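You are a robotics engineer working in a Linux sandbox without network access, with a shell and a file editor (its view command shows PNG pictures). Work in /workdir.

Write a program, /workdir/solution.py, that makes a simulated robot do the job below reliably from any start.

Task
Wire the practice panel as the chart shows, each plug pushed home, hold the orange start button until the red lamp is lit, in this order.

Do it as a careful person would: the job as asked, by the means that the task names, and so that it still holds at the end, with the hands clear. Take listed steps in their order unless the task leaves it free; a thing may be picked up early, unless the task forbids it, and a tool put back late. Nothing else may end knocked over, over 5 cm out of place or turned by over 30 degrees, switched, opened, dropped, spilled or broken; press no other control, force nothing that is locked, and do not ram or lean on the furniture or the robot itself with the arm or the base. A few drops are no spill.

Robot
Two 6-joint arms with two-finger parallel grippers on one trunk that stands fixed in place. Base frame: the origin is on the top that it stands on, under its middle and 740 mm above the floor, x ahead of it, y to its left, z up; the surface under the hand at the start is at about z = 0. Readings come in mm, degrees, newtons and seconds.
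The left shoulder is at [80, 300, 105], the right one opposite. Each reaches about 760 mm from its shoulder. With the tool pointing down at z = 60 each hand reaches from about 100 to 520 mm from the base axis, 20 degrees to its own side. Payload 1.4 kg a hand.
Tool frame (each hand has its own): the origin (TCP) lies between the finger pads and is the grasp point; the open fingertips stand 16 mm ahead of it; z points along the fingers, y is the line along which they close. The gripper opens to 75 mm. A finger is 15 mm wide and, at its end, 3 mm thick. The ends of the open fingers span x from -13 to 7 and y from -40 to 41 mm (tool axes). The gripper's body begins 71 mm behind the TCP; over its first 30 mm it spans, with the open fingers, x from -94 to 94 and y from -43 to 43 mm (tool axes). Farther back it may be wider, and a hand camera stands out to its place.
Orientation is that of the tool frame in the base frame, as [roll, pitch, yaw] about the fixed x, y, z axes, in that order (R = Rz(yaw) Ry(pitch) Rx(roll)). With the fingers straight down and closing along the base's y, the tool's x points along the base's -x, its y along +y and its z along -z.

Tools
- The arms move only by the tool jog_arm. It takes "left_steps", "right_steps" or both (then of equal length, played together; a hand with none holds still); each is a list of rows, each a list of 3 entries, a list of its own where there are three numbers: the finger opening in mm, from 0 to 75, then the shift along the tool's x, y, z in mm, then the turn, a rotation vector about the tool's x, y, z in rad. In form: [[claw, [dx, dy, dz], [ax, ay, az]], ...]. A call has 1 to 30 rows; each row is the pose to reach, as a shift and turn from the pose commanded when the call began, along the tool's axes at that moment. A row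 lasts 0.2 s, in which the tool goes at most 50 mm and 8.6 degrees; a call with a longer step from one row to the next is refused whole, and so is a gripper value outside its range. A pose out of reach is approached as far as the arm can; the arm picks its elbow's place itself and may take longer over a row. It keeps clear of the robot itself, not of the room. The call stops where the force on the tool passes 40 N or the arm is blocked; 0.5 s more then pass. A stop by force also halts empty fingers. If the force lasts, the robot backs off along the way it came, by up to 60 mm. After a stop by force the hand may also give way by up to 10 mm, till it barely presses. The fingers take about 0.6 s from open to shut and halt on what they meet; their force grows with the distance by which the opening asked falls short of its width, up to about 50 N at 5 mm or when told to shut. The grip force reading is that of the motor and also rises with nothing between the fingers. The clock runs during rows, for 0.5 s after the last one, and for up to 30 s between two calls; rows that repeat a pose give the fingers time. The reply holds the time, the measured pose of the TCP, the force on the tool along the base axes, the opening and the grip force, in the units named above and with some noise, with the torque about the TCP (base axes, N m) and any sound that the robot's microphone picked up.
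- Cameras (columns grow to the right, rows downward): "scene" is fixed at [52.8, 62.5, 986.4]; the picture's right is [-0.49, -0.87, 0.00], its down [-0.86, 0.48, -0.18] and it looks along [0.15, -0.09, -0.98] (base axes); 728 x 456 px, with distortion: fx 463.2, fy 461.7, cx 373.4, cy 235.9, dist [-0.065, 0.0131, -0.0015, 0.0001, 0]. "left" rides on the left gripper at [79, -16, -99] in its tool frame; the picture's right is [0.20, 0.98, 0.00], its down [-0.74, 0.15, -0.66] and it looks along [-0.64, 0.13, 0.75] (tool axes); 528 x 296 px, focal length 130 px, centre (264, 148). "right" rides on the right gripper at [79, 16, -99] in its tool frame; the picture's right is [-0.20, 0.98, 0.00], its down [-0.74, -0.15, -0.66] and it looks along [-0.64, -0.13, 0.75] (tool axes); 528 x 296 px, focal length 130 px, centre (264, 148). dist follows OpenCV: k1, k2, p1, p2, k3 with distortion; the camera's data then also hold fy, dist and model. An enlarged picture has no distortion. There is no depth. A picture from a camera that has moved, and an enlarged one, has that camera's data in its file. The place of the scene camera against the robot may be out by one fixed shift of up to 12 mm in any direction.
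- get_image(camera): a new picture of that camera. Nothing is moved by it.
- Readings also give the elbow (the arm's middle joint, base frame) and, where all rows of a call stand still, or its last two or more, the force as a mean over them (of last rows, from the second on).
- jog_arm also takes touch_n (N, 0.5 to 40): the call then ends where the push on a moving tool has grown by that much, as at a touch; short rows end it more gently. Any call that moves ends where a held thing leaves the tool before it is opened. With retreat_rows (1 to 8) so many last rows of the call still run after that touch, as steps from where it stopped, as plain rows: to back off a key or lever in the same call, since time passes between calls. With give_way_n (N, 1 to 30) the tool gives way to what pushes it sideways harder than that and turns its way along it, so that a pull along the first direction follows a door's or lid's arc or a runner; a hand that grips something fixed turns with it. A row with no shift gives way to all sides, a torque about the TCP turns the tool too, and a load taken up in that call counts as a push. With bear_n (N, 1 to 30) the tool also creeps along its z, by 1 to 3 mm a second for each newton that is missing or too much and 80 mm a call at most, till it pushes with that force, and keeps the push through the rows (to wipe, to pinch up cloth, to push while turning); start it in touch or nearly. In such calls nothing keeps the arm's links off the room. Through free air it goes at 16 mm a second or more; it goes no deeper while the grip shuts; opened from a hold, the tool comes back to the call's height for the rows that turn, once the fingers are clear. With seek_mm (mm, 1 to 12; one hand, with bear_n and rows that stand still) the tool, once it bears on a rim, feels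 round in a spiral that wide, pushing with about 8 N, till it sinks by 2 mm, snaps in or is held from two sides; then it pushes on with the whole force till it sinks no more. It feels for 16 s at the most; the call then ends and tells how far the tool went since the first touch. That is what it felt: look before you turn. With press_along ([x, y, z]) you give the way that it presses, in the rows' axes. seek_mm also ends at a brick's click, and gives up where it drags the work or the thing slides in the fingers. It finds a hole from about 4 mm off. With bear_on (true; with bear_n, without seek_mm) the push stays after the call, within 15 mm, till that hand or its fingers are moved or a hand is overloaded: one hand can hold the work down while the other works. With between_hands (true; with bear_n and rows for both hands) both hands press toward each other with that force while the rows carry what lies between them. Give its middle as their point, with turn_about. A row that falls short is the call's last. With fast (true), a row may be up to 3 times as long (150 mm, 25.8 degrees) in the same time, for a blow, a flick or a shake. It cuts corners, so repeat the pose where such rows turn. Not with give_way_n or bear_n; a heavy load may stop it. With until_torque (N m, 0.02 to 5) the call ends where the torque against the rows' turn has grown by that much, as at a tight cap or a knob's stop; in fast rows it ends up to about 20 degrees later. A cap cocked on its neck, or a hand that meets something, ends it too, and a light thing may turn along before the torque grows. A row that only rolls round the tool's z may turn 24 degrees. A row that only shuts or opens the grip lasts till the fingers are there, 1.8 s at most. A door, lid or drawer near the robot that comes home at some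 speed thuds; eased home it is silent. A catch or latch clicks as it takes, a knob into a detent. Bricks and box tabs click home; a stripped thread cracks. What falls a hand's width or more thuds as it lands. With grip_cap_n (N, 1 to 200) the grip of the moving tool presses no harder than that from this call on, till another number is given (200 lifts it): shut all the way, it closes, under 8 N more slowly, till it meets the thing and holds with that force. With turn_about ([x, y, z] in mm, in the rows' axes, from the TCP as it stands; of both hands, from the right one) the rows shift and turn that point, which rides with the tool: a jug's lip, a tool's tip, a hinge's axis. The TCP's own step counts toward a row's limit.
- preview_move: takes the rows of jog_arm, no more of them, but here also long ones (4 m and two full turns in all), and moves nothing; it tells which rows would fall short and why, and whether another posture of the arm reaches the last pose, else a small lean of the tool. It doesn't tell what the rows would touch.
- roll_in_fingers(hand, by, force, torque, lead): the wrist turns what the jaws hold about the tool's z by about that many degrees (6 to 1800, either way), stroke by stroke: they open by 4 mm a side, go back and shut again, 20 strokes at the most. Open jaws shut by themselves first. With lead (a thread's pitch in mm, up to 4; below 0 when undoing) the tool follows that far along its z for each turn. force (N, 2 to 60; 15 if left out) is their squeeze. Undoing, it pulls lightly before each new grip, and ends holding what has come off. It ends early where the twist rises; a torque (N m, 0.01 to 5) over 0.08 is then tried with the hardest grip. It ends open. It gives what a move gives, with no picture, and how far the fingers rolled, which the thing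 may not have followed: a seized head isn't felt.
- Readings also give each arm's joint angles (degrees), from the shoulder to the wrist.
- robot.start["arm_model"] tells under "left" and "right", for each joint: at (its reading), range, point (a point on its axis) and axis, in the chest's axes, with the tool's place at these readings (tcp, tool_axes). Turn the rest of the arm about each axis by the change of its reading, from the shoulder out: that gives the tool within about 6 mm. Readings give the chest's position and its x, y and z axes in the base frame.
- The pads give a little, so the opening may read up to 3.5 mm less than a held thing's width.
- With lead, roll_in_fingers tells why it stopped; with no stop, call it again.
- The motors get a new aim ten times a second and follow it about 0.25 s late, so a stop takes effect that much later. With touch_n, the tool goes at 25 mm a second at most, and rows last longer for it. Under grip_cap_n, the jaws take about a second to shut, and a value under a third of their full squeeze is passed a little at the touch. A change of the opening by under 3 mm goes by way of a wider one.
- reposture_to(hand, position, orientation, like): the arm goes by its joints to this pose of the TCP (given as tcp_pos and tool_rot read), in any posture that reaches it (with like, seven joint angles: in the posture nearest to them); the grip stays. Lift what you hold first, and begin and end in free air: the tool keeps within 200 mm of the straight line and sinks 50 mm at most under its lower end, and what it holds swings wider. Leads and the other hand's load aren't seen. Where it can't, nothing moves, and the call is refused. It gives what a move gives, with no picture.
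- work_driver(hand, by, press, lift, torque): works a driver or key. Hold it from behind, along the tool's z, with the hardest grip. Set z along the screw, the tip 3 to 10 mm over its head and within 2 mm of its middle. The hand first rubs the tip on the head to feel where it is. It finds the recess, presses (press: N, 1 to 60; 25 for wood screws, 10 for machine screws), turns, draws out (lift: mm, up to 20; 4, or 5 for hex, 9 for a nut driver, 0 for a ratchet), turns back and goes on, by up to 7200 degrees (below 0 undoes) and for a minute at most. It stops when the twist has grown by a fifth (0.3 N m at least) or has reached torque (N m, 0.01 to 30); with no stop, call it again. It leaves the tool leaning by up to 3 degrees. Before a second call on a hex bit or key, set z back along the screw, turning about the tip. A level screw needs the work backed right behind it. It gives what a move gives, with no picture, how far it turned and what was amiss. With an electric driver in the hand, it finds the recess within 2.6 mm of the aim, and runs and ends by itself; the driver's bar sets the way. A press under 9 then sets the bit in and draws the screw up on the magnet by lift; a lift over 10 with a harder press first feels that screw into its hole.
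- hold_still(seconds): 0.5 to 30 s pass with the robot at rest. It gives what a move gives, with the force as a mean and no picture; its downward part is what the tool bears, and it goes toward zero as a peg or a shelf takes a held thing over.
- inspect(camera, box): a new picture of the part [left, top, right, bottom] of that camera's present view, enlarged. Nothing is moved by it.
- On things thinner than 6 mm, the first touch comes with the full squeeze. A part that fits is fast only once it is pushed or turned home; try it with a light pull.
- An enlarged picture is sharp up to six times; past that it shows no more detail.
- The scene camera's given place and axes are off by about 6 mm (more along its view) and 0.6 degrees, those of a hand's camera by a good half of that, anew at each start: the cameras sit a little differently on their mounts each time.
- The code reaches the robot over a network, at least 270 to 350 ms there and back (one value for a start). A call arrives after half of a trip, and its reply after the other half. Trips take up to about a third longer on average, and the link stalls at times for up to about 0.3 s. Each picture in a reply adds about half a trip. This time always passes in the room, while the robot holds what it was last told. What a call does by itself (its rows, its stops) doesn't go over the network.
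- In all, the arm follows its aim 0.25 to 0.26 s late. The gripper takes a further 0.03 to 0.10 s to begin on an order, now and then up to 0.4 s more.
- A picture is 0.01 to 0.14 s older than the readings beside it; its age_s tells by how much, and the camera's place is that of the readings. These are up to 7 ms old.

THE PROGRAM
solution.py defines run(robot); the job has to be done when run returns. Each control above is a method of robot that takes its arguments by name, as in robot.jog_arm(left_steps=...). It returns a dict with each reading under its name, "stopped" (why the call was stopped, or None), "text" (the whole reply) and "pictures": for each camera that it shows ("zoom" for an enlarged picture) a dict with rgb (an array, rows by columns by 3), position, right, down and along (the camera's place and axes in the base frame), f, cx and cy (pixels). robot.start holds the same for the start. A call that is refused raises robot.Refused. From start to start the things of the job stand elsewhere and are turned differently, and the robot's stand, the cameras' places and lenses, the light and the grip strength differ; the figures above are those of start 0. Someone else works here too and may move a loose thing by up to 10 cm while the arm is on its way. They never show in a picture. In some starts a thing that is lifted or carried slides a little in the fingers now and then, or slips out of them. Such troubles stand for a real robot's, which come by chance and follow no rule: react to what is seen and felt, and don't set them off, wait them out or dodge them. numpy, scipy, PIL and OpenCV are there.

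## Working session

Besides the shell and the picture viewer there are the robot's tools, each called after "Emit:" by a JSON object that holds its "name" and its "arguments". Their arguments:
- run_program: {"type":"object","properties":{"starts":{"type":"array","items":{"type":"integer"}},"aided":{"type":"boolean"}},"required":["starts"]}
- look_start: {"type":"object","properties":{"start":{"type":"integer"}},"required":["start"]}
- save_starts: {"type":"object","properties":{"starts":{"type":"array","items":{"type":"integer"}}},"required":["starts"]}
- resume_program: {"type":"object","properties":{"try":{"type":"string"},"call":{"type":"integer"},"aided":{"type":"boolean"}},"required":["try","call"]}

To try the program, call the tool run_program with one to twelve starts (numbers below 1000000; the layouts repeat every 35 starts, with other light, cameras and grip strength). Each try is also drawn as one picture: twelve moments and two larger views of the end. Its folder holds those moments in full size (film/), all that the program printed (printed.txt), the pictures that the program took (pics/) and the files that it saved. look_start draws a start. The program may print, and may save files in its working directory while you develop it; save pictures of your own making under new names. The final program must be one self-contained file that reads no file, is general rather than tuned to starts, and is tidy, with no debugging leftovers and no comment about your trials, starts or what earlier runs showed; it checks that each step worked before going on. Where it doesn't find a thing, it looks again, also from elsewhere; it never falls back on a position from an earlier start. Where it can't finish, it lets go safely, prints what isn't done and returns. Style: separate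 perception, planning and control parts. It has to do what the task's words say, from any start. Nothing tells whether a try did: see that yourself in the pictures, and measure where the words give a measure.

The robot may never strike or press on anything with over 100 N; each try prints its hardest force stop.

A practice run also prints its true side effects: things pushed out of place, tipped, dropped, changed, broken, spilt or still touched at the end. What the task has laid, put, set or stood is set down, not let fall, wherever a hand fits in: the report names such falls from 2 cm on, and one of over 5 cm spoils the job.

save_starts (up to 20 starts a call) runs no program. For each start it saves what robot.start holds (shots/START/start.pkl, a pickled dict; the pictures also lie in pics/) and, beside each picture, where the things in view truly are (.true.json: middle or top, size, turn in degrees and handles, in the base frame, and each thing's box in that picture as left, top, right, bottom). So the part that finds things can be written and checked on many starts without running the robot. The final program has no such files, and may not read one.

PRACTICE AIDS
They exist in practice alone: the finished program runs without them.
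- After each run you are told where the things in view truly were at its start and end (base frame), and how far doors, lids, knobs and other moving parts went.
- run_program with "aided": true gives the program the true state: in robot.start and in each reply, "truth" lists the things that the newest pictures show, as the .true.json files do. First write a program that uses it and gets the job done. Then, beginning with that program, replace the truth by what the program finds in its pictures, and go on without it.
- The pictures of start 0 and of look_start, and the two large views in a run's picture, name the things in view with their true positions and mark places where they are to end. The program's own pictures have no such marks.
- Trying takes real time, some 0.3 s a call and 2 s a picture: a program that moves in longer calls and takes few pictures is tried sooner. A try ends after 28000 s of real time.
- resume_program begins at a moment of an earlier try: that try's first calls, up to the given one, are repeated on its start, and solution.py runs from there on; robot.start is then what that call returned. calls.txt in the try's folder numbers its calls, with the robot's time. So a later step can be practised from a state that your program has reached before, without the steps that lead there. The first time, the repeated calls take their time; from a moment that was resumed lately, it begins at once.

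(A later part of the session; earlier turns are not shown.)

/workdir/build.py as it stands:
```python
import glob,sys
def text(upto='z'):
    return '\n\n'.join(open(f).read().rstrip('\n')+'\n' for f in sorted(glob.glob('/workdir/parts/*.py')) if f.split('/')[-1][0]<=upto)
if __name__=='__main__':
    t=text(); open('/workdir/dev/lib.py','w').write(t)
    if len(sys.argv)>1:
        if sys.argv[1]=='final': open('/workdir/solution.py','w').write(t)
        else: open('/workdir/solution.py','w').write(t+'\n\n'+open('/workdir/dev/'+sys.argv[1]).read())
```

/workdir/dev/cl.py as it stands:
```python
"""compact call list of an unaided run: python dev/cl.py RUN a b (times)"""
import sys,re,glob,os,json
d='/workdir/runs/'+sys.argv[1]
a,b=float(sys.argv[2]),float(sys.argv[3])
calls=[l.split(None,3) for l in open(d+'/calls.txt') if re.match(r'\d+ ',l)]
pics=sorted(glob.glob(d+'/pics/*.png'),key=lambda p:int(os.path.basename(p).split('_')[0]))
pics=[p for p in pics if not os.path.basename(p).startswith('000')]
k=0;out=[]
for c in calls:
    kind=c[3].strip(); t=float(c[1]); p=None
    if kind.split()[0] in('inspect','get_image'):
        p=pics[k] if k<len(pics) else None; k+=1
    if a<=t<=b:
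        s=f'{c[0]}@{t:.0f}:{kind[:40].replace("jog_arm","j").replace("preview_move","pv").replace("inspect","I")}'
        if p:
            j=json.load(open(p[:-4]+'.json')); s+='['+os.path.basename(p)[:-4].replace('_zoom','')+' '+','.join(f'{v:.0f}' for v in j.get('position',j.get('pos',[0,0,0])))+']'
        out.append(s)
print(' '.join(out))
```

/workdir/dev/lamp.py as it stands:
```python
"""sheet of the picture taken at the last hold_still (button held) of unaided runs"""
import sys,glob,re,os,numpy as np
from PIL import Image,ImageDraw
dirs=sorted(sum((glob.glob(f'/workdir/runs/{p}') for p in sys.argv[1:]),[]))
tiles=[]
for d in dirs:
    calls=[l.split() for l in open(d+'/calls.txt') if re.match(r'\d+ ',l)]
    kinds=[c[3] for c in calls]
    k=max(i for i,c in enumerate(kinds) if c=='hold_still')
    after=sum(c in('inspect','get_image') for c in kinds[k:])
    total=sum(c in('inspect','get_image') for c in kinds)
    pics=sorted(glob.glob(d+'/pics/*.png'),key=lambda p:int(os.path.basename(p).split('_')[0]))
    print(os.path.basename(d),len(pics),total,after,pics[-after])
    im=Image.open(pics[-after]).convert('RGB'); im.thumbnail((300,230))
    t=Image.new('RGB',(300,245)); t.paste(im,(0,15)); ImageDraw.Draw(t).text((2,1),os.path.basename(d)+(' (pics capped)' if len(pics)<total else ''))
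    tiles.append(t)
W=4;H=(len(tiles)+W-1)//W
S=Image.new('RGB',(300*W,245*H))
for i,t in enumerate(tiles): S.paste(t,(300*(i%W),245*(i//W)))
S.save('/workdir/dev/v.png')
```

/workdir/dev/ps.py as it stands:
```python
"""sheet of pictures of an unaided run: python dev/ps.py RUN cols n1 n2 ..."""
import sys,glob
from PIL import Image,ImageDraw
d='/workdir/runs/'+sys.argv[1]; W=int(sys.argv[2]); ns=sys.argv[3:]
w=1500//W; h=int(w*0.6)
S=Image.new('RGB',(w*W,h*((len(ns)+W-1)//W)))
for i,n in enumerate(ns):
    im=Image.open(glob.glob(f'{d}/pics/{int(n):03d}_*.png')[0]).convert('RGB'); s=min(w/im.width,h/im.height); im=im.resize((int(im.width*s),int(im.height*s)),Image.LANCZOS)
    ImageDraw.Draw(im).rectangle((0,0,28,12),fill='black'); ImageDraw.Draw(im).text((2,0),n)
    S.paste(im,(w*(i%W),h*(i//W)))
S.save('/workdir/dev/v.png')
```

```bash
cd /workdir && python build.py final && mkdir -p parts_v8 && cp parts/*.py parts_v8/; python dev/cl.py 037_start712 1050 2232 | tr ' ' '\n' | paste -sd' ' | sed 's/[0-9]*@[0-9]*:j /j/g; s/[0-9]*@[0-9]*:pv /p/g' | cut -c1-7000
```

```text
j524@1057:I[580 87,74,230] jj527@1066:I[583 42,-133,237] jj530@1075:I[586 245,-38,213] jjjj535@1108:I[592 215,-171,191] pj538@1112:I[595 213,-173,146] pjjjjj545@1124:I[602 214,-172,156] jjjjjj552@1147:I[609 -82,20,617] 553@1147:I[610 -82,20,617] j555@1153:I[613 71,-193,226] j557@1159:I[615 232,-281,181] j559@1162:I[617 174,-249,221] jj562@1188:I[620 165,-101,206] pj565@1192:I[623 160,-94,162] pjjjjjjj574@1207:I[632 164,-98,178] jj577@1217:I[636 293,-114,168] jjjjjjjjj587@1238:I[646 264,-120,175] jj590@1250:I[649 254,412,162] 591@1251:I[650 120,90,198] 592@1252:I[651 254,412,162] jjj596@1258:I[655 122,95,169] 597@1259:I[656 254,412,161] jj600@1270:I[659 117,100,165] 601@1271:I[660 254,412,160] jjj605@1277:I[664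 126,93,171] 606@1278:I[665 253,412,160] jjj610@1284:I[670 122,94,172] 611@1284:I[671 253,412,160] jjj615@1290:I[675 123,93,169] 616@1290:I[676 253,411,160] j618@1296:I[678 123,93,154] 619@1296:I[679 253,411,160] jjj623@1308:I[683 126,94,154] jjj627@1315:I[687 125,94,187] 628@1316:I[688 253,411,160] jjj632@1322:I[692 119,94,167] 633@1323:I[693 253,411,160] jj636@1337:I[696 119,92,170] 637@1337:I[697 253,411,159] jjj641@1343:I[701 118,92,162] 642@1343:I[702 253,411,159] j644@1348:I[705 118,92,149] 645@1349:I[706 253,411,159] jjj649@1361:I[710 126,95,153] jjjjjjj657@1386:I[718 13,232,288] 658@1386:I[719 210,11,197] 659@1387:I[720 13,232,288] jjj663@1393:I[724 211,5,172] 664@1393:I[725 13,232,288] jjj668@1399:I[729 212,10,174] 669@1400:I[730 13,232,288] jjj673@1406:I[734 210,11,172] 674@1406:I[735 13,232,289] jjj678@1412:I[739 213,18,183] 679@1413:I[740 13,232,289] jjj683@1420:I[745 211,9,174] 684@1420:I[746 13,232,289] jjj688@1425:I[750 215,9,173] 689@1426:I[751 13,232,289] jjjjj695@1445:I[757 213,7,173] 696@1446:I[758 13,232,289] jjj700@1451:I[762 215,8,172] 701@1452:I[763 13,232,289] jjj705@1458:I[767 214,10,175] 706@1458:I[768 13,232,289] jjj710@1464:I[772 213,13,178] 711@1465:I[773 13,232,290] j713@1470:I[775 214,13,164] 714@1470:I[776 13,232,290] jjj718@1483:I[780 211,8,153] jj721@1487:I[783 212,7,179] 722@1488:I[784 13,232,290] jjj726@1494:I[788 212,8,174] 727@1494:I[789 13,232,290] jjj731@1500:I[794 213,10,172] 732@1500:I[795 13,232,290] jj735@1514:I[798 212,10,173] 736@1515:I[799 13,232,290] j738@1518:I[801 212,10,192] 739@1519:I[802 13,232,290] jj742@1523:I[805 212,8,174] 743@1524:I[806 13,232,290] jjj747@1529:I[810 212,7,171] 748@1530:I[811 13,232,290] j750@1535:I[813 212,7,160] 751@1535:I[814 13,232,290] jjj755@1547:I[818 212,11,157] jjjjjjj763@1572:I[826 254,411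,162] 764@1572:I[827 135,74,202] 765@1573:I[828 254,411,162] jjj769@1579:I[833 130,71,172] 770@1580:I[834 254,411,162] jjj774@1586:I[838 130,72,171] 775@1586:I[839 254,411,162] j777@1589:I[841 131,74,172] 778@1590:I[842 254,411,161] jjj782@1605:I[846 136,77,167] 783@1606:I[847 254,411,161] jjj787@1612:I[851 128,73,172] 788@1613:I[852 254,411,160] jjj792@1618:I[856 129,73,170] 793@1619:I[857 254,411,160] jjj797@1625:I[861 129,75,172] 798@1625:I[862 254,411,160] j800@1630:I[864 129,75,157] 801@1630:I[865 254,411,160] jjj805@1643:I[869 131,74,153] jjj809@1650:I[873 131,75,183] 810@1651:I[874 254,411,160] jjj814@1657:I[879 130,73,175] 815@1657:I[880 254,411,160] jjj819@1663:I[884 132,71,168] 820@1664:I[885 254,411,160] jjj824@1670:I[889 132,71,169] 825@1670:I[890 254,411,160] jjj829@1676:I[894 133,72,172] 830@1677:I[895 254,411,160] jjj834@1693:I[899 133,79,168] 835@1693:I[900 254,411,160] jjj839@1699:I[904 135,70,171] 840@1700:I[905 254,411,160] jjj844@1706:I[909 133,73,172] 845@1706:I[910 254,411,160] jj848@1710:I[913 131,73,172] 849@1711:I[914 254,411,160] j851@1716:I[916 131,74,158] 852@1717:I[917 254,411,160] jjj856@1728:I[921 134,76,156] jjjjjjjjjj867@1767:I[933 -82,20,617] 868@1767:I[934 -82,20,617] j870@1774:I[936 48,-149,216] j872@1779:I[938 200,-242,179] j874@1783:I[940 248,-133,212] j876@1793:I[942 223,-239,224] j878@1797:I[944 64,-135,165] j880@1804:I[946 351,-241,218] j882@1810:I[948 168,-67,226] j884@1813:I[950 129,-15,228] j886@1816:I[952 170,-65,225] j888@1820:I[954 165,-93,223] j890@1828:I[956 31,109,220] j892@1834:I[958 46,-159,109] j894@1841:I[961 156,-188,213] j896@1846:I[963 221,-399,123] j898@1851:I[965 318,-307,206] jjjj903@1870:I[970 183,-130,188] 904@1871:I[971 184,-130,188] pj907@1876:I[974 199,-142,131] 908@1877:I[975 199,-142,131] pjjjjj915@1889:I[982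 198,-141,146] jj918@1900:I[985 287,-155,116] jjjjjjjjjj929@1922:I[996 266,-173,141] j931@1926:I[998 276,-110,174] jjjjjjjjjjj943@1950:I[1011 267,-93,187] jjjjjjjj952@1980:I[1020 -82,20,617] 953@1980:I[1021 -82,20,617] j955@1988:I[1023 124,-182,215] pj958@1992:I[1026 125,-191,171] pjjjjj965@2004:I[1033 124,-190,187] jj968@2015:I[1036 290,-117,168] jjjjjjjjj978@2035:I[1046 264,-116,175] jj981@2048:I[1050 254,409,157] 982@2048:I[1051 120,95,198] 983@2049:I[1052 254,409,157] jjj987@2055:I[1056 122,99,175] 988@2056:I[1057 254,409,156] jjj992@2062:I[1061 122,101,175] 993@2062:I[1062 254,409,156] jjj997@2068:I[1066 122,102,176] 998@2069:I[1067 254,409,156] jjj1002@2074:I[1071 121,100,171] 1003@2075:I[1072 253,408,156] jjj1007@2081:I[1076 122,100,173] 1008@2081:I[1077 253,408,156] jjj1012@2087:I[1081 122,98,170] 1013@2088:I[1082 253,408,156] jj1016@2103:I[1085 124,97,175] 1017@2104:I[1086 253,408,155] jjj1021@2109:I[1090 118,101,167] 1022@2110:I[1091 253,408,155] jjj1026@2116:I[1095 120,100,166] 1027@2116:I[1096 253,408,155] j1029@2121:I[1098 120,101,154] 1030@2122:I[1099 253,408,155] jjj1034@2133:I[1103 126,102,155] jj1037@2138:I[1106 126,101,190] 1038@2138:I[1107 253,408,155] jjj1042@2159:I[1112 171,183,278] 1043@2159:I[1113 171,183,278] 1044@2160:I[1114 171,183,278] 1045@2161:I[1115 171,183,278] 1046@2162:I[1116 171,183,278] 1047@2162:I[1117 171,183,278] 1048@2163:I[1118 171,183,278] 1049@2164:I[1119 171,183,278] 1050@2165:I[1120 171,183,278] jj1053@2178:I[1123 326,-132,220] jjj1057@2184:I[1127 324,-128,171] jj1060@2188:I[1130 325,-129,153] j1062@2194:hold_still 1063@2194:I[1133 324,-130,148] jjjjj1069@2214:I[1139 171,184,280] 1070@2215:I[1140 171,184,280] 1071@2216:I[1141 171,184,280] 1072@2216:I[1142 171,184,281] 1073@2217:I[1143 171,184,281] 1074@2218:I[1144 171,184,281]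 1075@2219:I[1145 172,184,281] 1076@2220:I[1146 172,184,281] 1077@2220:I[1147 172,184,281] j1079@2225:I[1149 -29,162,214] 1080@2226:I[1150 -29,162,214] 1081@2232:j
```

View /workdir/runs/037_start712/film.png

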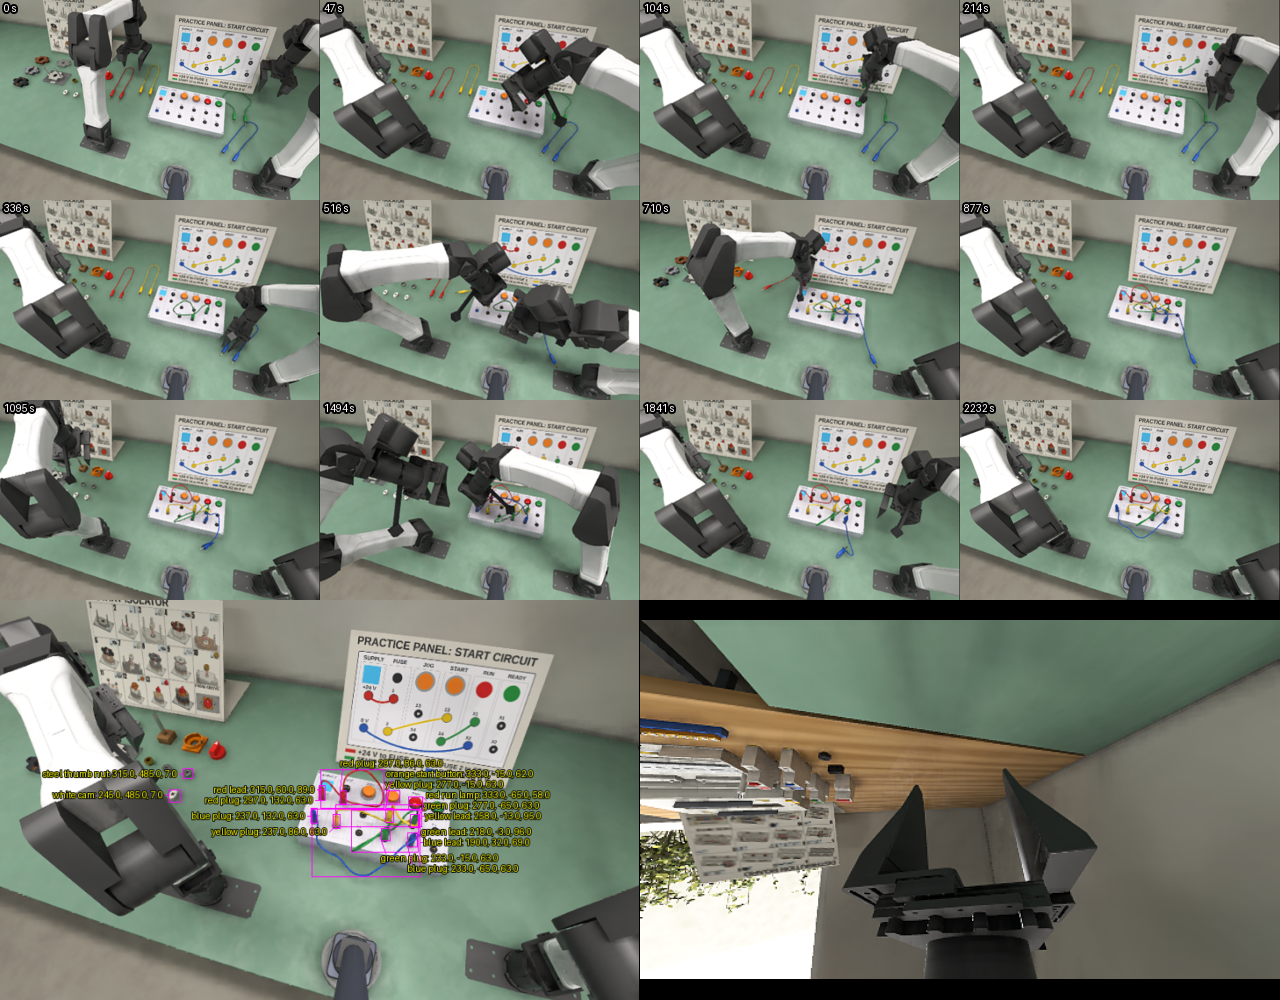

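```bash
cd /workdir && python dev/ps.py 037_start712 3 678 683 679 705 710 780 818 869 1103
```

```text
(no output)
```

View /workdir/dev/v.png

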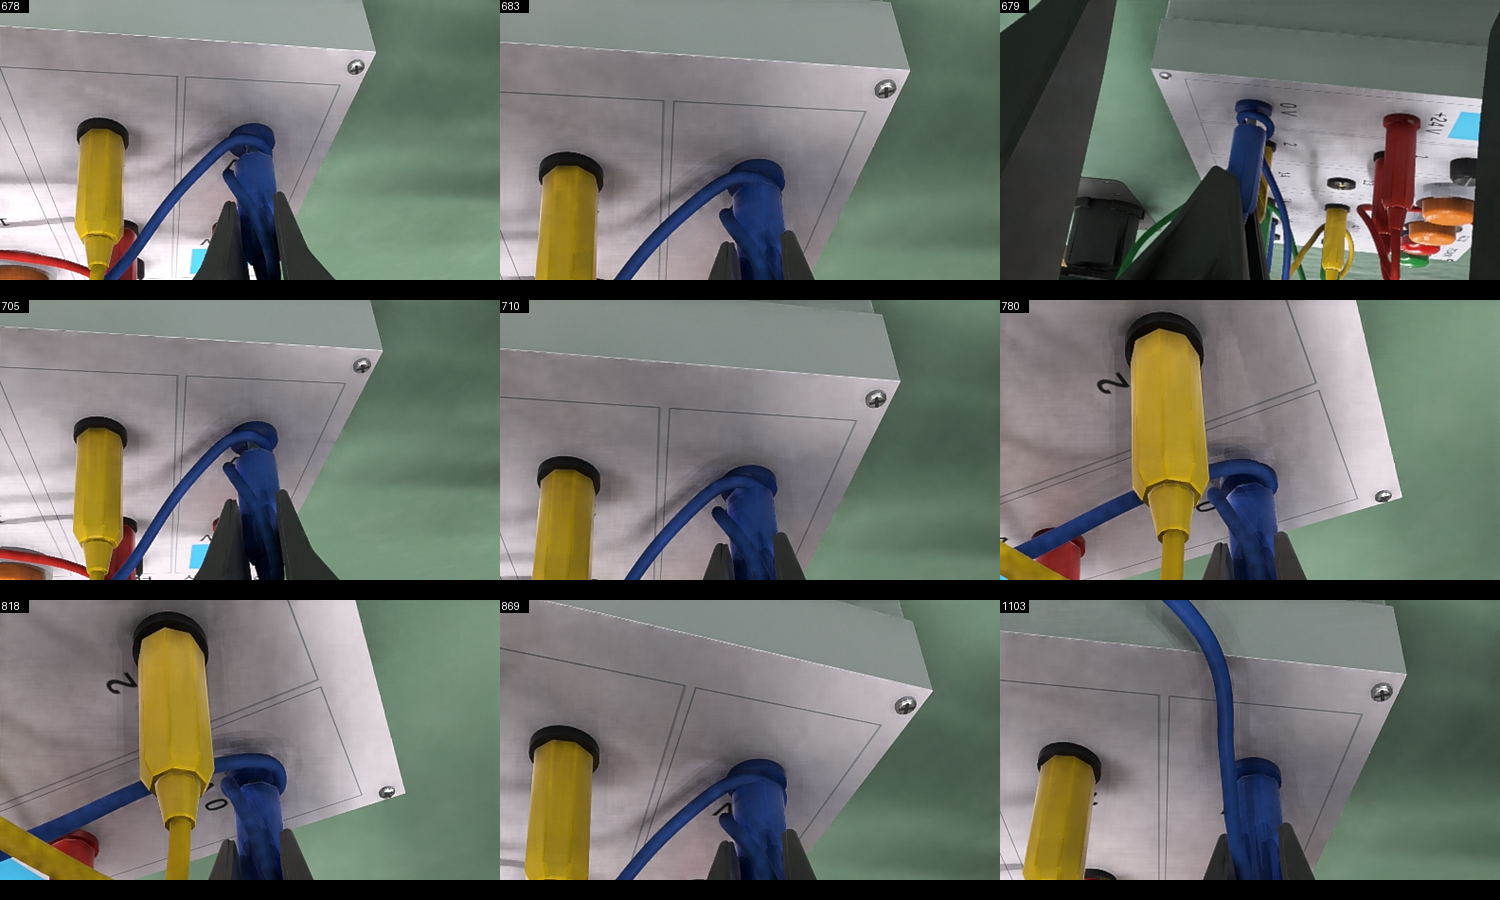

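Emit:
{"name": "run_program", "arguments": {"starts": [724,725,726,727,728,729,730,731,732,733,734,748]}}

```text
start 724: the program ran to its end; ended at 1206 s after 561 calls; force stops 0; side effects: none; picture: runs/038_start724/film.png
truly, at the start (base frame, mm): red lead middle [226.0, 182.0, 6.0]; red plug middle [126.0, 124.0, 6.0], turned -59.0 degrees; red plug middle [151.0, 83.0, 6.0], turned -59.0 degrees; yellow lead middle [344.0, 202.0, 3.0]; yellow plug middle [223.0, 197.0, 6.0], turned -76.0 degrees; yellow plug middle [235.0, 150.0, 6.0], turned -76.0 degrees; green lead middle [430.0, -303.0, 3.0]; green plug middle [331.0, -299.0, 6.0], turned -72.0 degrees; green plug middle [346.0, -345.0, 6.0], turned -72.0 degrees; blue lead middle [227.0, -318.0, 3.0]; blue plug middle [147.0, -409.0, 6.0], turned -53.0 degrees; orange start button middle [333.0, -115.0, 62.0], slid to -0.0 (shut 0.0, open 4.0); red run lamp middle [333.0, -165.0, 58.0], turned -90.0 degrees; red pointer knob middle [400.0, 345.0, 16.0], turned -90.0 degrees; steel thumb nut middle [315.0, 385.0, 7.0], turned -90.0 degrees; orange collar middle [415.0, 420.0, 11.0], turned -90.0 degrees
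truly, at the end (base frame, mm): red lead middle [349.0, -14.0, 124.0]; red plug middle [297.0, 32.0, 63.0], turned -173.0 degrees; red plug middle [297.0, -14.0, 63.0], turned 54.0 degrees; yellow lead middle [205.0, -87.0, 69.0]; yellow plug middle [277.0, -115.0, 63.0], turned 180.0 degrees; yellow plug middle [237.0, -14.0, 63.0], turned -153.0 degrees; green lead middle [291.0, -166.0, 108.0]; green plug middle [277.0, -165.0, 63.0], turned -79.0 degrees; green plug middle [233.0, -115.0, 63.0], turned -70.0 degrees; blue lead middle [239.0, -51.0, 92.0]; blue plug middle [237.0, 32.0, 63.0], turned 143.0 degrees; blue plug middle [233.0, -165.0, 63.0], turned -81.0 degrees; orange start button middle [333.0, -115.0, 62.0], slid to -0.0 (shut 0.0, open 4.0); red run lamp middle [333.0, -165.0, 58.0], turned -90.0 degrees; white cam middle [245.0, 505.0, 7.0], turned -82.0 degrees; white cam middle [245.0, 445.0, 7.0], turned -102.0 degrees
truly, parts that move: orange start button slides from 0 (shut) to 4 (open) mm: -0 at the start, -0 to 4 on the way, -0 at the end; orange jog button slides from 0 (shut) to 4 (open) mm: -0 at the start, -0 to -0 on the way, -0 at the end
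Done: the panel is wired and the red lamp was lit.

start 725: the program ran to its end; ended at 1121 s after 543 calls; force stops 0; side effects: none; picture: runs/038_start725/film.png
truly, at the start (base frame, mm): red lead middle [451.0, 309.0, 3.0]; red plug middle [332.0, 285.0, 6.0], turned -67.0 degrees; red plug middle [351.0, 240.0, 6.0], turned -67.0 degrees; yellow lead middle [373.0, 86.0, 3.0]; yellow plug middle [270.0, 146.0, 6.0], turned -112.0 degrees; yellow plug middle [252.0, 101.0, 6.0], turned -112.0 degrees; green lead middle [183.0, -224.0, 3.0]; green plug middle [101.0, -154.0, 6.0], turned -75.0 degrees; green plug middle [113.0, -200.0, 6.0], turned -75.0 degrees; blue lead middle [254.0, -417.0, 3.0]; blue plug middle [164.0, -336.0, 6.0], turned -121.0 degrees; orange start button middle [333.0, -115.0, 62.0], slid to -0.0 (shut 0.0, open 4.0); red run lamp middle [333.0, -165.0, 58.0], turned -90.0 degrees; red pointer knob middle [400.0, 345.0, 16.0], turned -90.0 degrees; steel thumb nut middle [315.0, 385.0, 7.0], turned -90.0 degrees; orange collar middle [415.0, 420.0, 11.0], turned -90.0 degrees
truly, at the end (base frame, mm): red lead middle [311.0, -44.0, 93.0]; red plug middle [297.0, -14.0, 63.0], turned -170.0 degrees; red plug middle [297.0, 32.0, 63.0], turned -140.0 degrees; yellow lead middle [260.0, -112.0, 93.0]; yellow plug middle [277.0, -115.0, 63.0], turned 136.0 degrees; yellow plug middle [237.0, -14.0, 63.0], turned -151.0 degrees; green lead middle [215.0, -152.0, 91.0]; green plug middle [277.0, -165.0, 63.0], turned 163.0 degrees; green plug middle [233.0, -115.0, 63.0], turned -73.0 degrees; blue lead middle [279.0, -62.0, 102.0]; blue plug middle [233.0, -165.0, 63.0], turned -81.0 degrees; blue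 plug middle [237.0, 32.0, 63.0], turned -36.0 degrees; orange start button middle [333.0, -115.0, 62.0], slid to -0.0 (shut 0.0, open 4.0); red run lamp middle [333.0, -165.0, 58.0], turned -90.0 degrees; white cam middle [245.0, 505.0, 7.0], turned -82.0 degrees; white cam middle [245.0, 445.0, 7.0], turned -102.0 degrees
truly, parts that move: orange start button slides from 0 (shut) to 4 (open) mm: -0 at the start, -0 to 4 on the way, -0 at the end; orange jog button slides from 0 (shut) to 4 (open) mm: -0 at the start, -0 to -0 on the way, -0 at the end
Done: the panel is wired and the red lamp was lit.

start 726: the program ran to its end; ended at 1453 s after 631 calls; force stops 0; side effects: none; picture: runs/038_start726/film.png
truly, at the start (base frame, mm): red lead middle [227.0, 157.0, 3.0]; red plug middle [106.0, 145.0, 6.0], turned -73.0 degrees; red plug middle [120.0, 99.0, 6.0], turned -73.0 degrees; yellow lead middle [190.0, -65.0, 22.0]; yellow plug middle [143.0, 38.0, 6.0], turned -113.0 degrees; yellow plug middle [125.0, -6.0, 6.0], turned -113.0 degrees; green lead middle [269.0, -275.0, 4.0]; green plug middle [147.0, -264.0, 6.0], turned -74.0 degrees; green plug middle [160.0, -310.0, 6.0], turned -74.0 degrees; blue lead middle [407.0, -287.0, 3.0]; blue plug middle [287.0, -303.0, 6.0], turned -71.0 degrees; blue plug middle [302.0, -348.0, 6.0], turned -71.0 degrees; orange start button middle [333.0, -115.0, 62.0], slid to -0.0 (shut 0.0, open 4.0); red run lamp middle [333.0, -165.0, 58.0], turned -90.0 degrees; red pointer knob middle [400.0, 345.0, 16.0], turned -90.0 degrees; steel thumb nut middle [315.0, 385.0, 7.0], turned -90.0 degrees
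truly, at the end (base frame, mm): red lead middle [350.0, -13.0, 93.0]; red plug middle [297.0, -14.0, 63.0], turned 144.0 degrees; red plug middle [297.0, 32.0, 63.0], turned -141.0 degrees; yellow lead middle [222.0, -54.0, 88.0]; yellow plug middle [237.0, -14.0, 63.0], turned 62.0 degrees; yellow plug middle [277.0, -115.0, 63.0], turned -145.0 degrees; green lead middle [299.0, -121.0, 76.0]; green plug middle [277.0, -165.0, 63.0], turned -70.0 degrees; green plug middle [233.0, -115.0, 63.0], turned -27.0 degrees; blue lead middle [282.0, -69.0, 93.0]; blue plug middle [233.0, -165.0, 63.0], turned -81.0 degrees; blue plug middle [237.0, 32.0, 63.0], turned -70.0 degrees; orange start button middle [333.0, -115.0, 62.0], slid to -0.0 (shut 0.0, open 4.0); red run lamp middle [333.0, -165.0, 58.0], turned -90.0 degrees; white cam middle [245.0, 505.0, 7.0], turned -82.0 degrees; white cam middle [245.0, 445.0, 7.0], turned -102.0 degrees
truly, parts that move: orange start button slides from 0 (shut) to 4 (open) mm: -0 at the start, -0 to 4 on the way, -0 at the end; orange jog button slides from 0 (shut) to 4 (open) mm: -0 at the start, -0 to -0 on the way, -0 at the end
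Done: the panel is wired and the red lamp was lit.

start 727: the program ran to its end; ended at 1883 s after 832 calls; force stops 0; side effects: none; picture: runs/038_start727/film.png
truly, at the start (base frame, mm): red lead middle [239.0, 172.0, 3.0]; red plug middle [149.0, 245.0, 6.0], turned -116.0 degrees; red plug middle [116.0, 207.0, 6.0], turned -114.0 degrees; yellow lead middle [244.0, 115.0, 3.0]; yellow plug middle [125.0, 70.0, 6.0], turned -58.0 degrees; yellow plug middle [160.0, 36.0, 6.0], turned -59.0 degrees; green lead middle [181.0, -224.0, 3.0]; green plug middle [104.0, -172.0, 6.0], turned -56.0 degrees; green plug middle [131.0, -211.0, 6.0], turned -56.0 degrees; blue lead middle [268.0, -362.0, 3.0]; blue plug middle [154.0, -320.0, 6.0], turned -99.0 degrees; orange start button middle [333.0, -115.0, 62.0], slid to -0.0 (shut 0.0, open 4.0); red run lamp middle [333.0, -165.0, 58.0], turned -90.0 degrees; red pointer knob middle [400.0, 345.0, 16.0], turned -90.0 degrees; steel thumb nut middle [315.0, 385.0, 7.0], turned -90.0 degrees; orange collar middle [415.0, 420.0, 11.0], turned -90.0 degrees
truly, at the end (base frame, mm): red lead middle [283.0, -24.0, 81.0]; red plug middle [297.0, -14.0, 63.0], turned 110.0 degrees; red plug middle [297.0, 32.0, 63.0], turned -97.0 degrees; yellow lead middle [254.0, -58.0, 77.0]; yellow plug middle [237.0, -14.0, 63.0], turned -156.0 degrees; yellow plug middle [277.0, -115.0, 63.0], turned 45.0 degrees; green lead middle [270.0, -163.0, 83.0]; green plug middle [277.0, -165.0, 63.0], turned -66.0 degrees; green plug middle [233.0, -115.0, 63.0], turned -60.0 degrees; blue lead middle [260.0, -35.0, 97.0]; blue plug middle [233.0, -165.0, 63.0], turned -80.0 degrees; blue plug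 middle [237.0, 32.0, 63.0], turned -35.0 degrees; orange start button middle [333.0, -115.0, 62.0], slid to -0.0 (shut 0.0, open 4.0); red run lamp middle [333.0, -165.0, 58.0], turned -90.0 degrees; white cam middle [245.0, 505.0, 7.0], turned -82.0 degrees; white cam middle [245.0, 445.0, 7.0], turned -102.0 degrees
truly, parts that move: orange start button slides from 0 (shut) to 4 (open) mm: -0 at the start, -0 to 4 on the way, -0 at the end; orange jog button slides from 0 (shut) to 4 (open) mm: -0 at the start, -0 to -0 on the way, -0 at the end
Setback: the yellow plug is not in the fingers.
Done: the panel is wired and the red lamp was lit.

start 728: the program ran to its end; ended at 1480 s after 697 calls; force stops 0; side effects: none; picture: runs/038_start728/film.png
truly, at the start (base frame, mm): red lead middle [320.0, 438.0, 3.0]; red plug middle [215.0, 378.0, 6.0], turned -50.0 degrees; red plug middle [245.0, 341.0, 6.0], turned -50.0 degrees; yellow lead middle [271.0, 202.0, 3.0]; yellow plug middle [150.0, 215.0, 6.0], turned -84.0 degrees; yellow plug middle [155.0, 167.0, 6.0], turned -84.0 degrees; green lead middle [290.0, -238.0, 3.0]; green plug middle [183.0, -181.0, 6.0], turned -107.0 degrees; blue lead middle [368.0, -308.0, 3.0]; blue plug middle [251.0, -277.0, 6.0], turned -93.0 degrees; blue plug middle [248.0, -325.0, 6.0], turned -93.0 degrees; orange start button middle [333.0, -15.0, 62.0], slid to -0.0 (shut 0.0, open 4.0); red run lamp middle [333.0, -65.0, 58.0], turned -90.0 degrees; red pointer knob middle [402.0, 445.0, 16.0], turned -94.0 degrees; steel thumb nut middle [315.0, 485.0, 7.0], turned -90.0 degrees; orange collar middle [415.0, 520.0, 11.0], turned -90.0 degrees
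truly, at the end (base frame, mm): red lead middle [340.0, 63.0, 91.0]; red plug middle [297.0, 86.0, 63.0], turned -174.0 degrees; red plug middle [297.0, 132.0, 63.0], turned -119.0 degrees; yellow lead middle [300.0, 27.0, 88.0]; yellow plug middle [277.0, -15.0, 63.0], turned 46.0 degrees; yellow plug middle [237.0, 86.0, 63.0], turned -123.0 degrees; green lead middle [297.0, 3.0, 85.0]; green plug middle [277.0, -65.0, 63.0], turned -50.0 degrees; green plug middle [233.0, -15.0, 63.0], turned 4.0 degrees; blue lead middle [229.0, 57.0, 92.0]; blue plug middle [237.0, 132.0, 63.0], turned 154.0 degrees; blue plug middle [233.0, -65.0, 63.0], turned -60.0 degrees; orange start button middle [333.0, -15.0, 62.0], slid to -0.0 (shut 0.0, open 4.0); red run lamp middle [333.0, -65.0, 58.0], turned -90.0 degrees; white cam middle [245.0, 485.0, 7.0], turned -87.0 degrees; white cam middle [245.0, 545.0, 7.0], turned -102.0 degrees
truly, parts that move: orange start button slides from 0 (shut) to 4 (open) mm: -0 at the start, -0 to 4 on the way, -0 at the end; orange jog button slides from 0 (shut) to 4 (open) mm: -0 at the start, -0 to -0 on the way, -0 at the end
Done: the panel is wired and the red lamp was lit.

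start 729: the program ran to its end; ended at 1176 s after 568 calls; force stops 0; side effects: none; picture: runs/038_start729/film.png
truly, at the start (base frame, mm): red lead middle [374.0, 259.0, 3.0]; red plug middle [280.0, 336.0, 6.0], turned -118.0 degrees; red plug middle [257.0, 294.0, 6.0], turned -118.0 degrees; yellow lead middle [285.0, 212.0, 3.0]; yellow plug middle [172.0, 255.0, 6.0], turned -100.0 degrees; yellow plug middle [164.0, 208.0, 6.0], turned -100.0 degrees; green lead middle [347.0, -205.0, 3.0]; green plug middle [225.0, -188.0, 6.0], turned -87.0 degrees; green plug middle [231.0, -237.0, 6.0], turned -88.0 degrees; blue lead middle [341.0, -251.0, 4.0]; blue plug middle [232.0, -305.0, 6.0], turned -56.0 degrees; blue plug middle [262.0, -343.0, 6.0], turned -53.0 degrees; orange start button middle [333.0, -15.0, 62.0], slid to -0.0 (shut 0.0, open 4.0); red run lamp middle [333.0, -65.0, 58.0], turned -90.0 degrees; red pointer knob middle [400.0, 445.0, 16.0], turned -90.0 degrees; steel thumb nut middle [315.0, 485.0, 7.0], turned -90.0 degrees
truly, at the end (base frame, mm): red lead middle [345.0, 74.0, 90.0]; red plug middle [297.0, 86.0, 63.0], turned -116.0 degrees; red plug middle [297.0, 132.0, 63.0], turned -130.0 degrees; yellow lead middle [263.0, 4.0, 92.0]; yellow plug middle [277.0, -15.0, 63.0], turned 43.0 degrees; yellow plug middle [237.0, 86.0, 63.0], turned -142.0 degrees; green lead middle [293.0, -16.0, 86.0]; green plug middle [277.0, -65.0, 63.0], turned -50.0 degrees; green plug middle [233.0, -15.0, 63.0], turned 4.0 degrees; blue lead middle [264.0, 26.0, 94.0]; blue plug middle [233.0, -65.0, 63.0], turned 130.0 degrees; blue plug middle [237.0, 132.0, 63.0], turned -115.0 degrees; orange start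 button middle [333.0, -15.0, 62.0], slid to -0.0 (shut 0.0, open 4.0); red run lamp middle [333.0, -65.0, 58.0], turned -90.0 degrees; white cam middle [245.0, 485.0, 7.0], turned -87.0 degrees; white cam middle [245.0, 545.0, 7.0], turned -102.0 degrees
truly, parts that move: orange start button slides from 0 (shut) to 4 (open) mm: -0 at the start, -0 to 4 on the way, -0 at the end; orange jog button slides from 0 (shut) to 4 (open) mm: -0 at the start, -0 to -0 on the way, -0 at the end
Setback: the right hand does not get down to the blue plug.
Setback: the blue plug is not in the fingers.
Done: the panel is wired and the red lamp was lit.

start 730: the program ran to its end; ended at 1182 s after 568 calls; force stops 0; side effects: none; picture: runs/038_start730/film.png
truly, at the start (base frame, mm): red lead middle [202.0, 424.0, 3.0]; red plug middle [104.0, 494.0, 6.0], turned -114.0 degrees; red plug middle [84.0, 451.0, 6.0], turned -114.0 degrees; yellow lead middle [310.0, 449.0, 3.0]; yellow plug middle [193.0, 480.0, 6.0], turned -93.0 degrees; green lead middle [189.0, 118.0, 42.0]; green plug middle [100.0, 80.0, 6.0], turned -68.0 degrees; green plug middle [118.0, 36.0, 6.0], turned -68.0 degrees; blue lead middle [254.0, 4.0, 3.0]; blue plug middle [134.0, -16.0, 6.0], turned -69.0 degrees; blue plug middle [151.0, -61.0, 6.0], turned -69.0 degrees; orange start button middle [333.0, 185.0, 62.0], slid to -0.0 (shut 0.0, open 4.0); red run lamp middle [333.0, 135.0, 58.0], turned -90.0 degrees; orange jog button middle [333.0, 237.0, 62.0], slid to -0.0 (shut 0.0, open 4.0); wiring chart middle [538.0, 279.0, 133.0], turned -87.0 degrees; red pointer knob middle [400.0, 645.0, 16.0], turned -90.0 degrees
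truly, at the end (base frame, mm): red lead middle [357.0, 305.0, 80.0]; red plug middle [297.0, 286.0, 63.0], turned -160.0 degrees; red plug middle [297.0, 332.0, 63.0], turned -109.0 degrees; yellow lead middle [262.0, 195.0, 95.0]; yellow plug middle [277.0, 185.0, 63.0], turned 136.0 degrees; yellow plug middle [237.0, 286.0, 63.0], turned -69.0 degrees; green lead middle [285.0, 124.0, 96.0]; green plug middle [277.0, 135.0, 63.0], turned 17.0 degrees; green plug middle [233.0, 185.0, 63.0], turned 27.0 degrees; blue lead middle [278.0, 230.0, 104.0]; blue plug middle [237.0, 332.0, 63.0], turned 95.0 degrees; blue plug middle [233.0, 135.0, 63.0], turned -9.0 degrees; orange start button middle [333.0, 185.0, 62.0], slid to -0.0 (shut 0.0, open 4.0); red run lamp middle [333.0, 135.0, 58.0], turned -90.0 degrees; steel thumb nut middle [315.0, 685.0, 7.0], turned -90.0 degrees; red pointer knob middle [400.0, 645.0, 16.0], turned -90.0 degrees
truly, parts that move: orange start button slides from 0 (shut) to 4 (open) mm: -0 at the start, -0 to 4 on the way, -0 at the end; orange jog button slides from 0 (shut) to 4 (open) mm: -0 at the start, -0 to -0 on the way, -0 at the end
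Done: the panel is wired and the red lamp was lit.

start 731: the program ran to its end; ended at 3494 s after 1682 calls; force stops 1, the hardest at 40 N; side effects: none; picture: runs/038_start731/film.png
truly, at the start (base frame, mm): red lead middle [275.0, 362.0, 3.0]; yellow lead middle [391.0, 303.0, 3.0]; yellow plug middle [277.0, 342.0, 6.0], turned -98.0 degrees; yellow plug middle [270.0, 295.0, 6.0], turned -98.0 degrees; green lead middle [353.0, -144.0, 14.0]; green plug middle [319.0, -96.0, 6.0], turned -124.0 degrees; green plug middle [292.0, -136.0, 6.0], turned -124.0 degrees; blue lead middle [318.0, -192.0, 3.0]; blue plug middle [197.0, -190.0, 6.0], turned -54.0 degrees; blue plug middle [225.0, -228.0, 6.0], turned -54.0 degrees; orange start button middle [283.0, 85.0, 62.0], slid to -0.0 (shut 0.0, open 4.0); red run lamp middle [283.0, 35.0, 58.0], turned -90.0 degrees; orange jog button middle [283.0, 137.0, 62.0], slid to -0.0 (shut 0.0, open 4.0); red pointer knob middle [350.0, 545.0, 16.0], turned -90.0 degrees; wiring chart middle [494.0, 12.0, 133.0], turned -96.0 degrees; steel thumb nut middle [265.0, 585.0, 7.0], turned -90.0 degrees
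truly, at the end (base frame, mm): red lead middle [250.0, 155.0, 82.0]; red plug middle [247.0, 232.0, 63.0], turned -90.0 degrees; red plug middle [247.0, 186.0, 63.0], turned 22.0 degrees; yellow lead middle [218.0, 88.0, 100.0]; yellow plug middle [227.0, 85.0, 63.0], turned 137.0 degrees; yellow plug middle [187.0, 186.0, 63.0], turned -109.0 degrees; green lead middle [214.0, 80.0, 91.0]; green plug middle [226.0, 31.0, 63.0], turned -36.0 degrees; green plug middle [183.0, 85.0, 63.0], turned -134.0 degrees; blue lead middle [222.0, 115.0, 94.0]; blue plug middle [183.0, 35.0, 63.0], turned -11.0 degrees; blue plug middle [187.0, 232.0, 63.0], turned -174.0 degrees; orange start button middle [283.0, 85.0, 62.0], slid to -0.0 (shut 0.0, open 4.0); red run lamp middle [283.0, 35.0, 58.0], turned -90.0 degrees; white cam middle [195.0, 585.0, 7.0], turned -87.0 degrees; steel thumb nut middle [265.0, 585.0, 7.0], turned -90.0 degrees
truly, parts that move: orange start button slides from 0 (shut) to 4 (open) mm: -0 at the start, -0 to 4 on the way, -0 at the end; orange jog button slides from 0 (shut) to 4 (open) mm: -0 at the start, -0 to -0 on the way, -0 at the end
Setback: no loose green plug was found where a hand can take it.
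Setback: the green plug is not in the fingers.
Setback: the right hand does not get down to the green plug.
Setback: no green plug lies under the left hand.
Setback: the red lamp did not light.
Setback: the red lamp did not light.
Setback: the red lamp did not light.
Setback: the red lamp did not light.
Setback: the red lamp did not light.
Setback: the red lamp did not light.
Setback: the red lamp did not light.
Setback: the red lamp did not light.
Setback: the red lamp did not light.
Setback: the red lamp did not light.
Setback: the red lamp did not light.
Setback: the red lamp did not light.
Setback: the red lamp did not light.
Setback: the red lamp did not light.
Setback: the red lamp did not light.
Setback: the red lamp did not light.
Setback: the red lamp did not light.
Setback: the red lamp did not light.
Setback: the red lamp did not light.
Setback: the red lamp did not light.
Setback: the red lamp did not light.
Not done: start button held until the red lamp is lit.

start 732: the program ran to its end; ended at 2064 s after 962 calls; force stops 0; side effects: none; picture: runs/038_start732/film.png
truly, at the start (base frame, mm): red lead middle [345.0, 327.0, 3.0]; red plug middle [223.0, 326.0, 6.0], turned -78.0 degrees; red plug middle [233.0, 279.0, 6.0], turned -78.0 degrees; yellow lead middle [276.0, 183.0, 3.0]; yellow plug middle [173.0, 228.0, 6.0], turned -117.0 degrees; yellow plug middle [152.0, 185.0, 6.0], turned -117.0 degrees; green lead middle [281.0, -160.0, 3.0]; green plug middle [158.0, -160.0, 6.0], turned -53.0 degrees; green plug middle [187.0, -198.0, 6.0], turned -53.0 degrees; blue lead middle [277.0, -291.0, 3.0]; blue plug middle [156.0, -283.0, 6.0], turned -82.0 degrees; blue plug middle [162.0, -330.0, 6.0], turned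 -82.0 degrees; orange start button middle [333.0, -15.0, 62.0], slid to -0.0 (shut 0.0, open 4.0); red run lamp middle [333.0, -65.0, 58.0], turned -90.0 degrees; red pointer knob middle [400.0, 445.0, 16.0], turned -90.0 degrees; steel thumb nut middle [315.0, 485.0, 7.0], turned -90.0 degrees
truly, at the end (base frame, mm): red lead middle [346.0, 78.0, 91.0]; red plug middle [297.0, 86.0, 63.0], turned -115.0 degrees; red plug middle [297.0, 132.0, 63.0], turned -118.0 degrees; yellow lead middle [250.0, 15.0, 78.0]; yellow plug middle [237.0, 86.0, 63.0], turned -95.0 degrees; yellow plug middle [277.0, -15.0, 63.0], turned -94.0 degrees; green lead middle [217.0, -45.0, 85.0]; green plug middle [233.0, -15.0, 63.0], turned -145.0 degrees; green plug middle [277.0, -65.0, 63.0], turned -27.0 degrees; blue lead middle [262.0, 18.0, 99.0]; blue plug middle [237.0, 132.0, 63.0], turned 155.0 degrees; blue plug middle [233.0, -65.0, 63.0], turned -9.0 degrees; orange start button middle [333.0, -15.0, 62.0], slid to -0.0 (shut 0.0, open 4.0); red run lamp middle [333.0, -65.0, 58.0], turned -90.0 degrees; white cam middle [245.0, 485.0, 7.0], turned -87.0 degrees; white cam middle [245.0, 545.0, 7.0], turned -102.0 degrees
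truly, parts that move: orange start button slides from 0 (shut) to 4 (open) mm: -0 at the start, -0 to 4 on the way, -0 at the end; orange jog button slides from 0 (shut) to 4 (open) mm: -0 at the start, -0 to -0 on the way, -0 at the end
Setback: the right hand cannot take the green plug where it lies.
Setback: the left hand cannot take the green plug where it lies.
Setback: no loose green plug was found where a hand can take it.
Setback: the left arm fell short on its way.
Setback: the right arm has no free route.
Setback: no loose green plug was found where a hand can take it.
Setback: the yellow plug is held the wrong way round.
Done: the panel is wired and the red lamp was lit.

start 733: the program ran to its end; ended at 1035 s after 539 calls; force stops 0; side effects: none; picture: runs/038_start733/film.png
truly, at the start (base frame, mm): red lead middle [430.0, 343.0, 3.0]; red plug middle [312.0, 371.0, 6.0], turned -92.0 degrees; red plug middle [310.0, 323.0, 6.0], turned -92.0 degrees; yellow lead middle [357.0, 197.0, 3.0]; yellow plug middle [260.0, 269.0, 6.0], turned -115.0 degrees; yellow plug middle [239.0, 226.0, 6.0], turned -115.0 degrees; green lead middle [395.0, -167.0, 3.0]; green plug middle [275.0, -185.0, 6.0], turned -70.0 degrees; green plug middle [292.0, -230.0, 6.0], turned -70.0 degrees; blue lead middle [288.0, -250.0, 3.0]; blue plug middle [179.0, -193.0, 6.0], turned -83.0 degrees; blue plug middle [184.0, -241.0, 6.0], turned -83.0 degrees; orange start button middle [333.0, -15.0, 62.0], slid to -0.0 (shut 0.0, open 4.0); red run lamp middle [333.0, -65.0, 58.0], turned -90.0 degrees; red pointer knob middle [400.0, 445.0, 16.0], turned -90.0 degrees; steel thumb nut middle [315.0, 485.0, 7.0], turned -90.0 degrees
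truly, at the end (base frame, mm): red lead middle [349.0, 81.0, 88.0]; red plug middle [297.0, 86.0, 63.0], turned -116.0 degrees; red plug middle [297.0, 132.0, 63.0], turned -119.0 degrees; yellow lead middle [208.0, 0.0, 107.0]; yellow plug middle [277.0, -15.0, 63.0], turned 138.0 degrees; yellow plug middle [237.0, 86.0, 63.0], turned -130.0 degrees; green lead middle [304.0, -6.0, 91.0]; green plug middle [277.0, -65.0, 63.0], turned -50.0 degrees; green plug middle [233.0, -15.0, 63.0], turned -41.0 degrees; blue lead middle [259.0, 45.0, 96.0]; blue plug middle [233.0, -65.0, 63.0], turned -60.0 degrees; blue plug middle [237.0, 132.0, 63.0], turned -70.0 degrees; orange start button middle [333.0, -15.0, 62.0], slid to -0.0 (shut 0.0, open 4.0); red run lamp middle [333.0, -65.0, 58.0], turned -90.0 degrees; white cam middle [245.0, 485.0, 7.0], turned -87.0 degrees; white cam middle [245.0, 545.0, 7.0], turned -102.0 degrees
truly, parts that move: orange start button slides from 0 (shut) to 4 (open) mm: -0 at the start, -0 to 4 on the way, -0 at the end; orange jog button slides from 0 (shut) to 4 (open) mm: -0 at the start, -0 to -0 on the way, -0 at the end
Done: the panel is wired and the red lamp was lit.

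start 734: the program ran to its end; ended at 1636 s after 785 calls; force stops 0; side effects: none; picture: runs/038_start734/film.png
truly, at the start (base frame, mm): red lead middle [353.0, 325.0, 3.0]; red plug middle [234.0, 353.0, 6.0], turned -92.0 degrees; red plug middle [233.0, 305.0, 6.0], turned -92.0 degrees; yellow lead middle [268.0, 200.0, 3.0]; yellow plug middle [149.0, 178.0, 6.0], turned -91.0 degrees; green lead middle [286.0, -258.0, 3.0]; green plug middle [195.0, -178.0, 6.0], turned -120.0 degrees; green plug middle [171.0, -220.0, 6.0], turned -120.0 degrees; blue lead middle [476.0, -323.0, 3.0]; blue plug middle [367.0, -263.0, 6.0], turned -101.0 degrees; blue plug middle [361.0, -316.0, 6.0], turned -96.0 degrees; orange start button middle [333.0, -15.0, 62.0], slid to -0.0 (shut 0.0, open 4.0); red run lamp middle [333.0, -65.0, 58.0], turned -90.0 degrees; red pointer knob middle [400.0, 445.0, 16.0], turned -90.0 degrees; steel thumb nut middle [315.0, 485.0, 7.0], turned -90.0 degrees; orange collar middle [415.0, 520.0, 11.0], turned -90.0 degrees
truly, at the end (base frame, mm): red lead middle [346.0, 96.0, 77.0]; red plug middle [297.0, 132.0, 63.0], turned 151.0 degrees; red plug middle [297.0, 86.0, 63.0], turned -139.0 degrees; yellow lead middle [293.0, 4.0, 99.0]; yellow plug middle [277.0, -15.0, 63.0], turned 135.0 degrees; yellow plug middle [237.0, 86.0, 63.0], turned -131.0 degrees; green lead middle [296.0, 4.0, 87.0]; green plug middle [277.0, -65.0, 63.0], turned -50.0 degrees; green plug middle [233.0, -15.0, 63.0], turned 14.0 degrees; blue lead middle [226.0, 73.0, 112.0]; blue plug middle [237.0, 132.0, 63.0], turned 111.0 degrees; blue plug middle [233.0, -65.0, 63.0], turned -38.0 degrees; orange start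 button middle [333.0, -15.0, 62.0], slid to -0.0 (shut 0.0, open 4.0); red run lamp middle [333.0, -65.0, 58.0], turned -90.0 degrees; white cam middle [245.0, 485.0, 7.0], turned -87.0 degrees; white cam middle [245.0, 545.0, 7.0], turned -102.0 degrees
truly, parts that move: orange start button slides from 0 (shut) to 4 (open) mm: -0 at the start, -0 to 4 on the way, -0 at the end; orange jog button slides from 0 (shut) to 4 (open) mm: -0 at the start, -0 to -0 on the way, -0 at the end
Setback: no loose blue plug was found where a hand can take it.
Setback: there is no place to turn the plug.
Done: the panel is wired and the red lamp was lit.

start 748: the program ran to its end; ended at 1194 s after 563 calls; force stops 0; side effects: none; picture: runs/038_start748/film.png
truly, at the start (base frame, mm): red lead middle [401.0, 362.0, 3.0]; red plug middle [303.0, 434.0, 6.0], turned -115.0 degrees; red plug middle [283.0, 390.0, 6.0], turned -115.0 degrees; yellow lead middle [280.0, 361.0, 3.0]; yellow plug middle [163.0, 397.0, 6.0], turned -75.0 degrees; yellow plug middle [175.0, 350.0, 6.0], turned -75.0 degrees; green lead middle [343.0, -115.0, 3.0]; green plug middle [239.0, -97.0, 6.0], turned -99.0 degrees; green plug middle [232.0, -145.0, 6.0], turned -99.0 degrees; blue lead middle [214.0, -84.0, 3.0]; blue plug middle [96.0, -57.0, 6.0], turned -92.0 degrees; blue plug middle [94.0, -105.0, 6.0], turned -92.0 degrees; orange start button middle [283.0, 85.0, 62.0], slid to -0.0 (shut 0.0, open 4.0); red run lamp middle [283.0, 35.0, 58.0], turned -90.0 degrees; white cam middle [195.0, 585.0, 7.0], turned -87.0 degrees; steel thumb nut middle [265.0, 585.0, 7.0], turned -90.0 degrees
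truly, at the end (base frame, mm): red lead middle [303.0, 181.0, 85.0]; red plug middle [247.0, 186.0, 63.0], turned -114.0 degrees; red plug middle [247.0, 232.0, 63.0], turned -79.0 degrees; yellow lead middle [240.0, 107.0, 84.0]; yellow plug middle [227.0, 85.0, 63.0], turned -179.0 degrees; yellow plug middle [187.0, 186.0, 63.0], turned -99.0 degrees; green lead middle [168.0, 96.0, 92.0]; green plug middle [227.0, 35.0, 63.0], turned -20.0 degrees; green plug middle [183.0, 85.0, 63.0], turned 24.0 degrees; blue lead middle [185.0, 139.0, 97.0]; blue plug middle [183.0, 35.0, 63.0], turned -9.0 degrees; blue plug middle [187.0, 232.0, 63.0], turned -45.0 degrees; orange start button middle [283.0, 85.0, 62.0], slid to -0.0 (shut 0.0, open 4.0); red run lamp middle [283.0, 35.0, 58.0], turned -90.0 degrees; white cam middle [195.0, 585.0, 7.0], turned -87.0 degrees; steel thumb nut middle [265.0, 585.0, 7.0], turned -90.0 degrees
truly, parts that move: orange start button slides from 0 (shut) to 4 (open) mm: -0 at the start, -0 to 4 on the way, -0 at the end; orange jog button slides from 0 (shut) to 4 (open) mm: -0 at the start, -0 to -0 on the way, -0 at the end
Done: the panel is wired and the red lamp was lit.
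```

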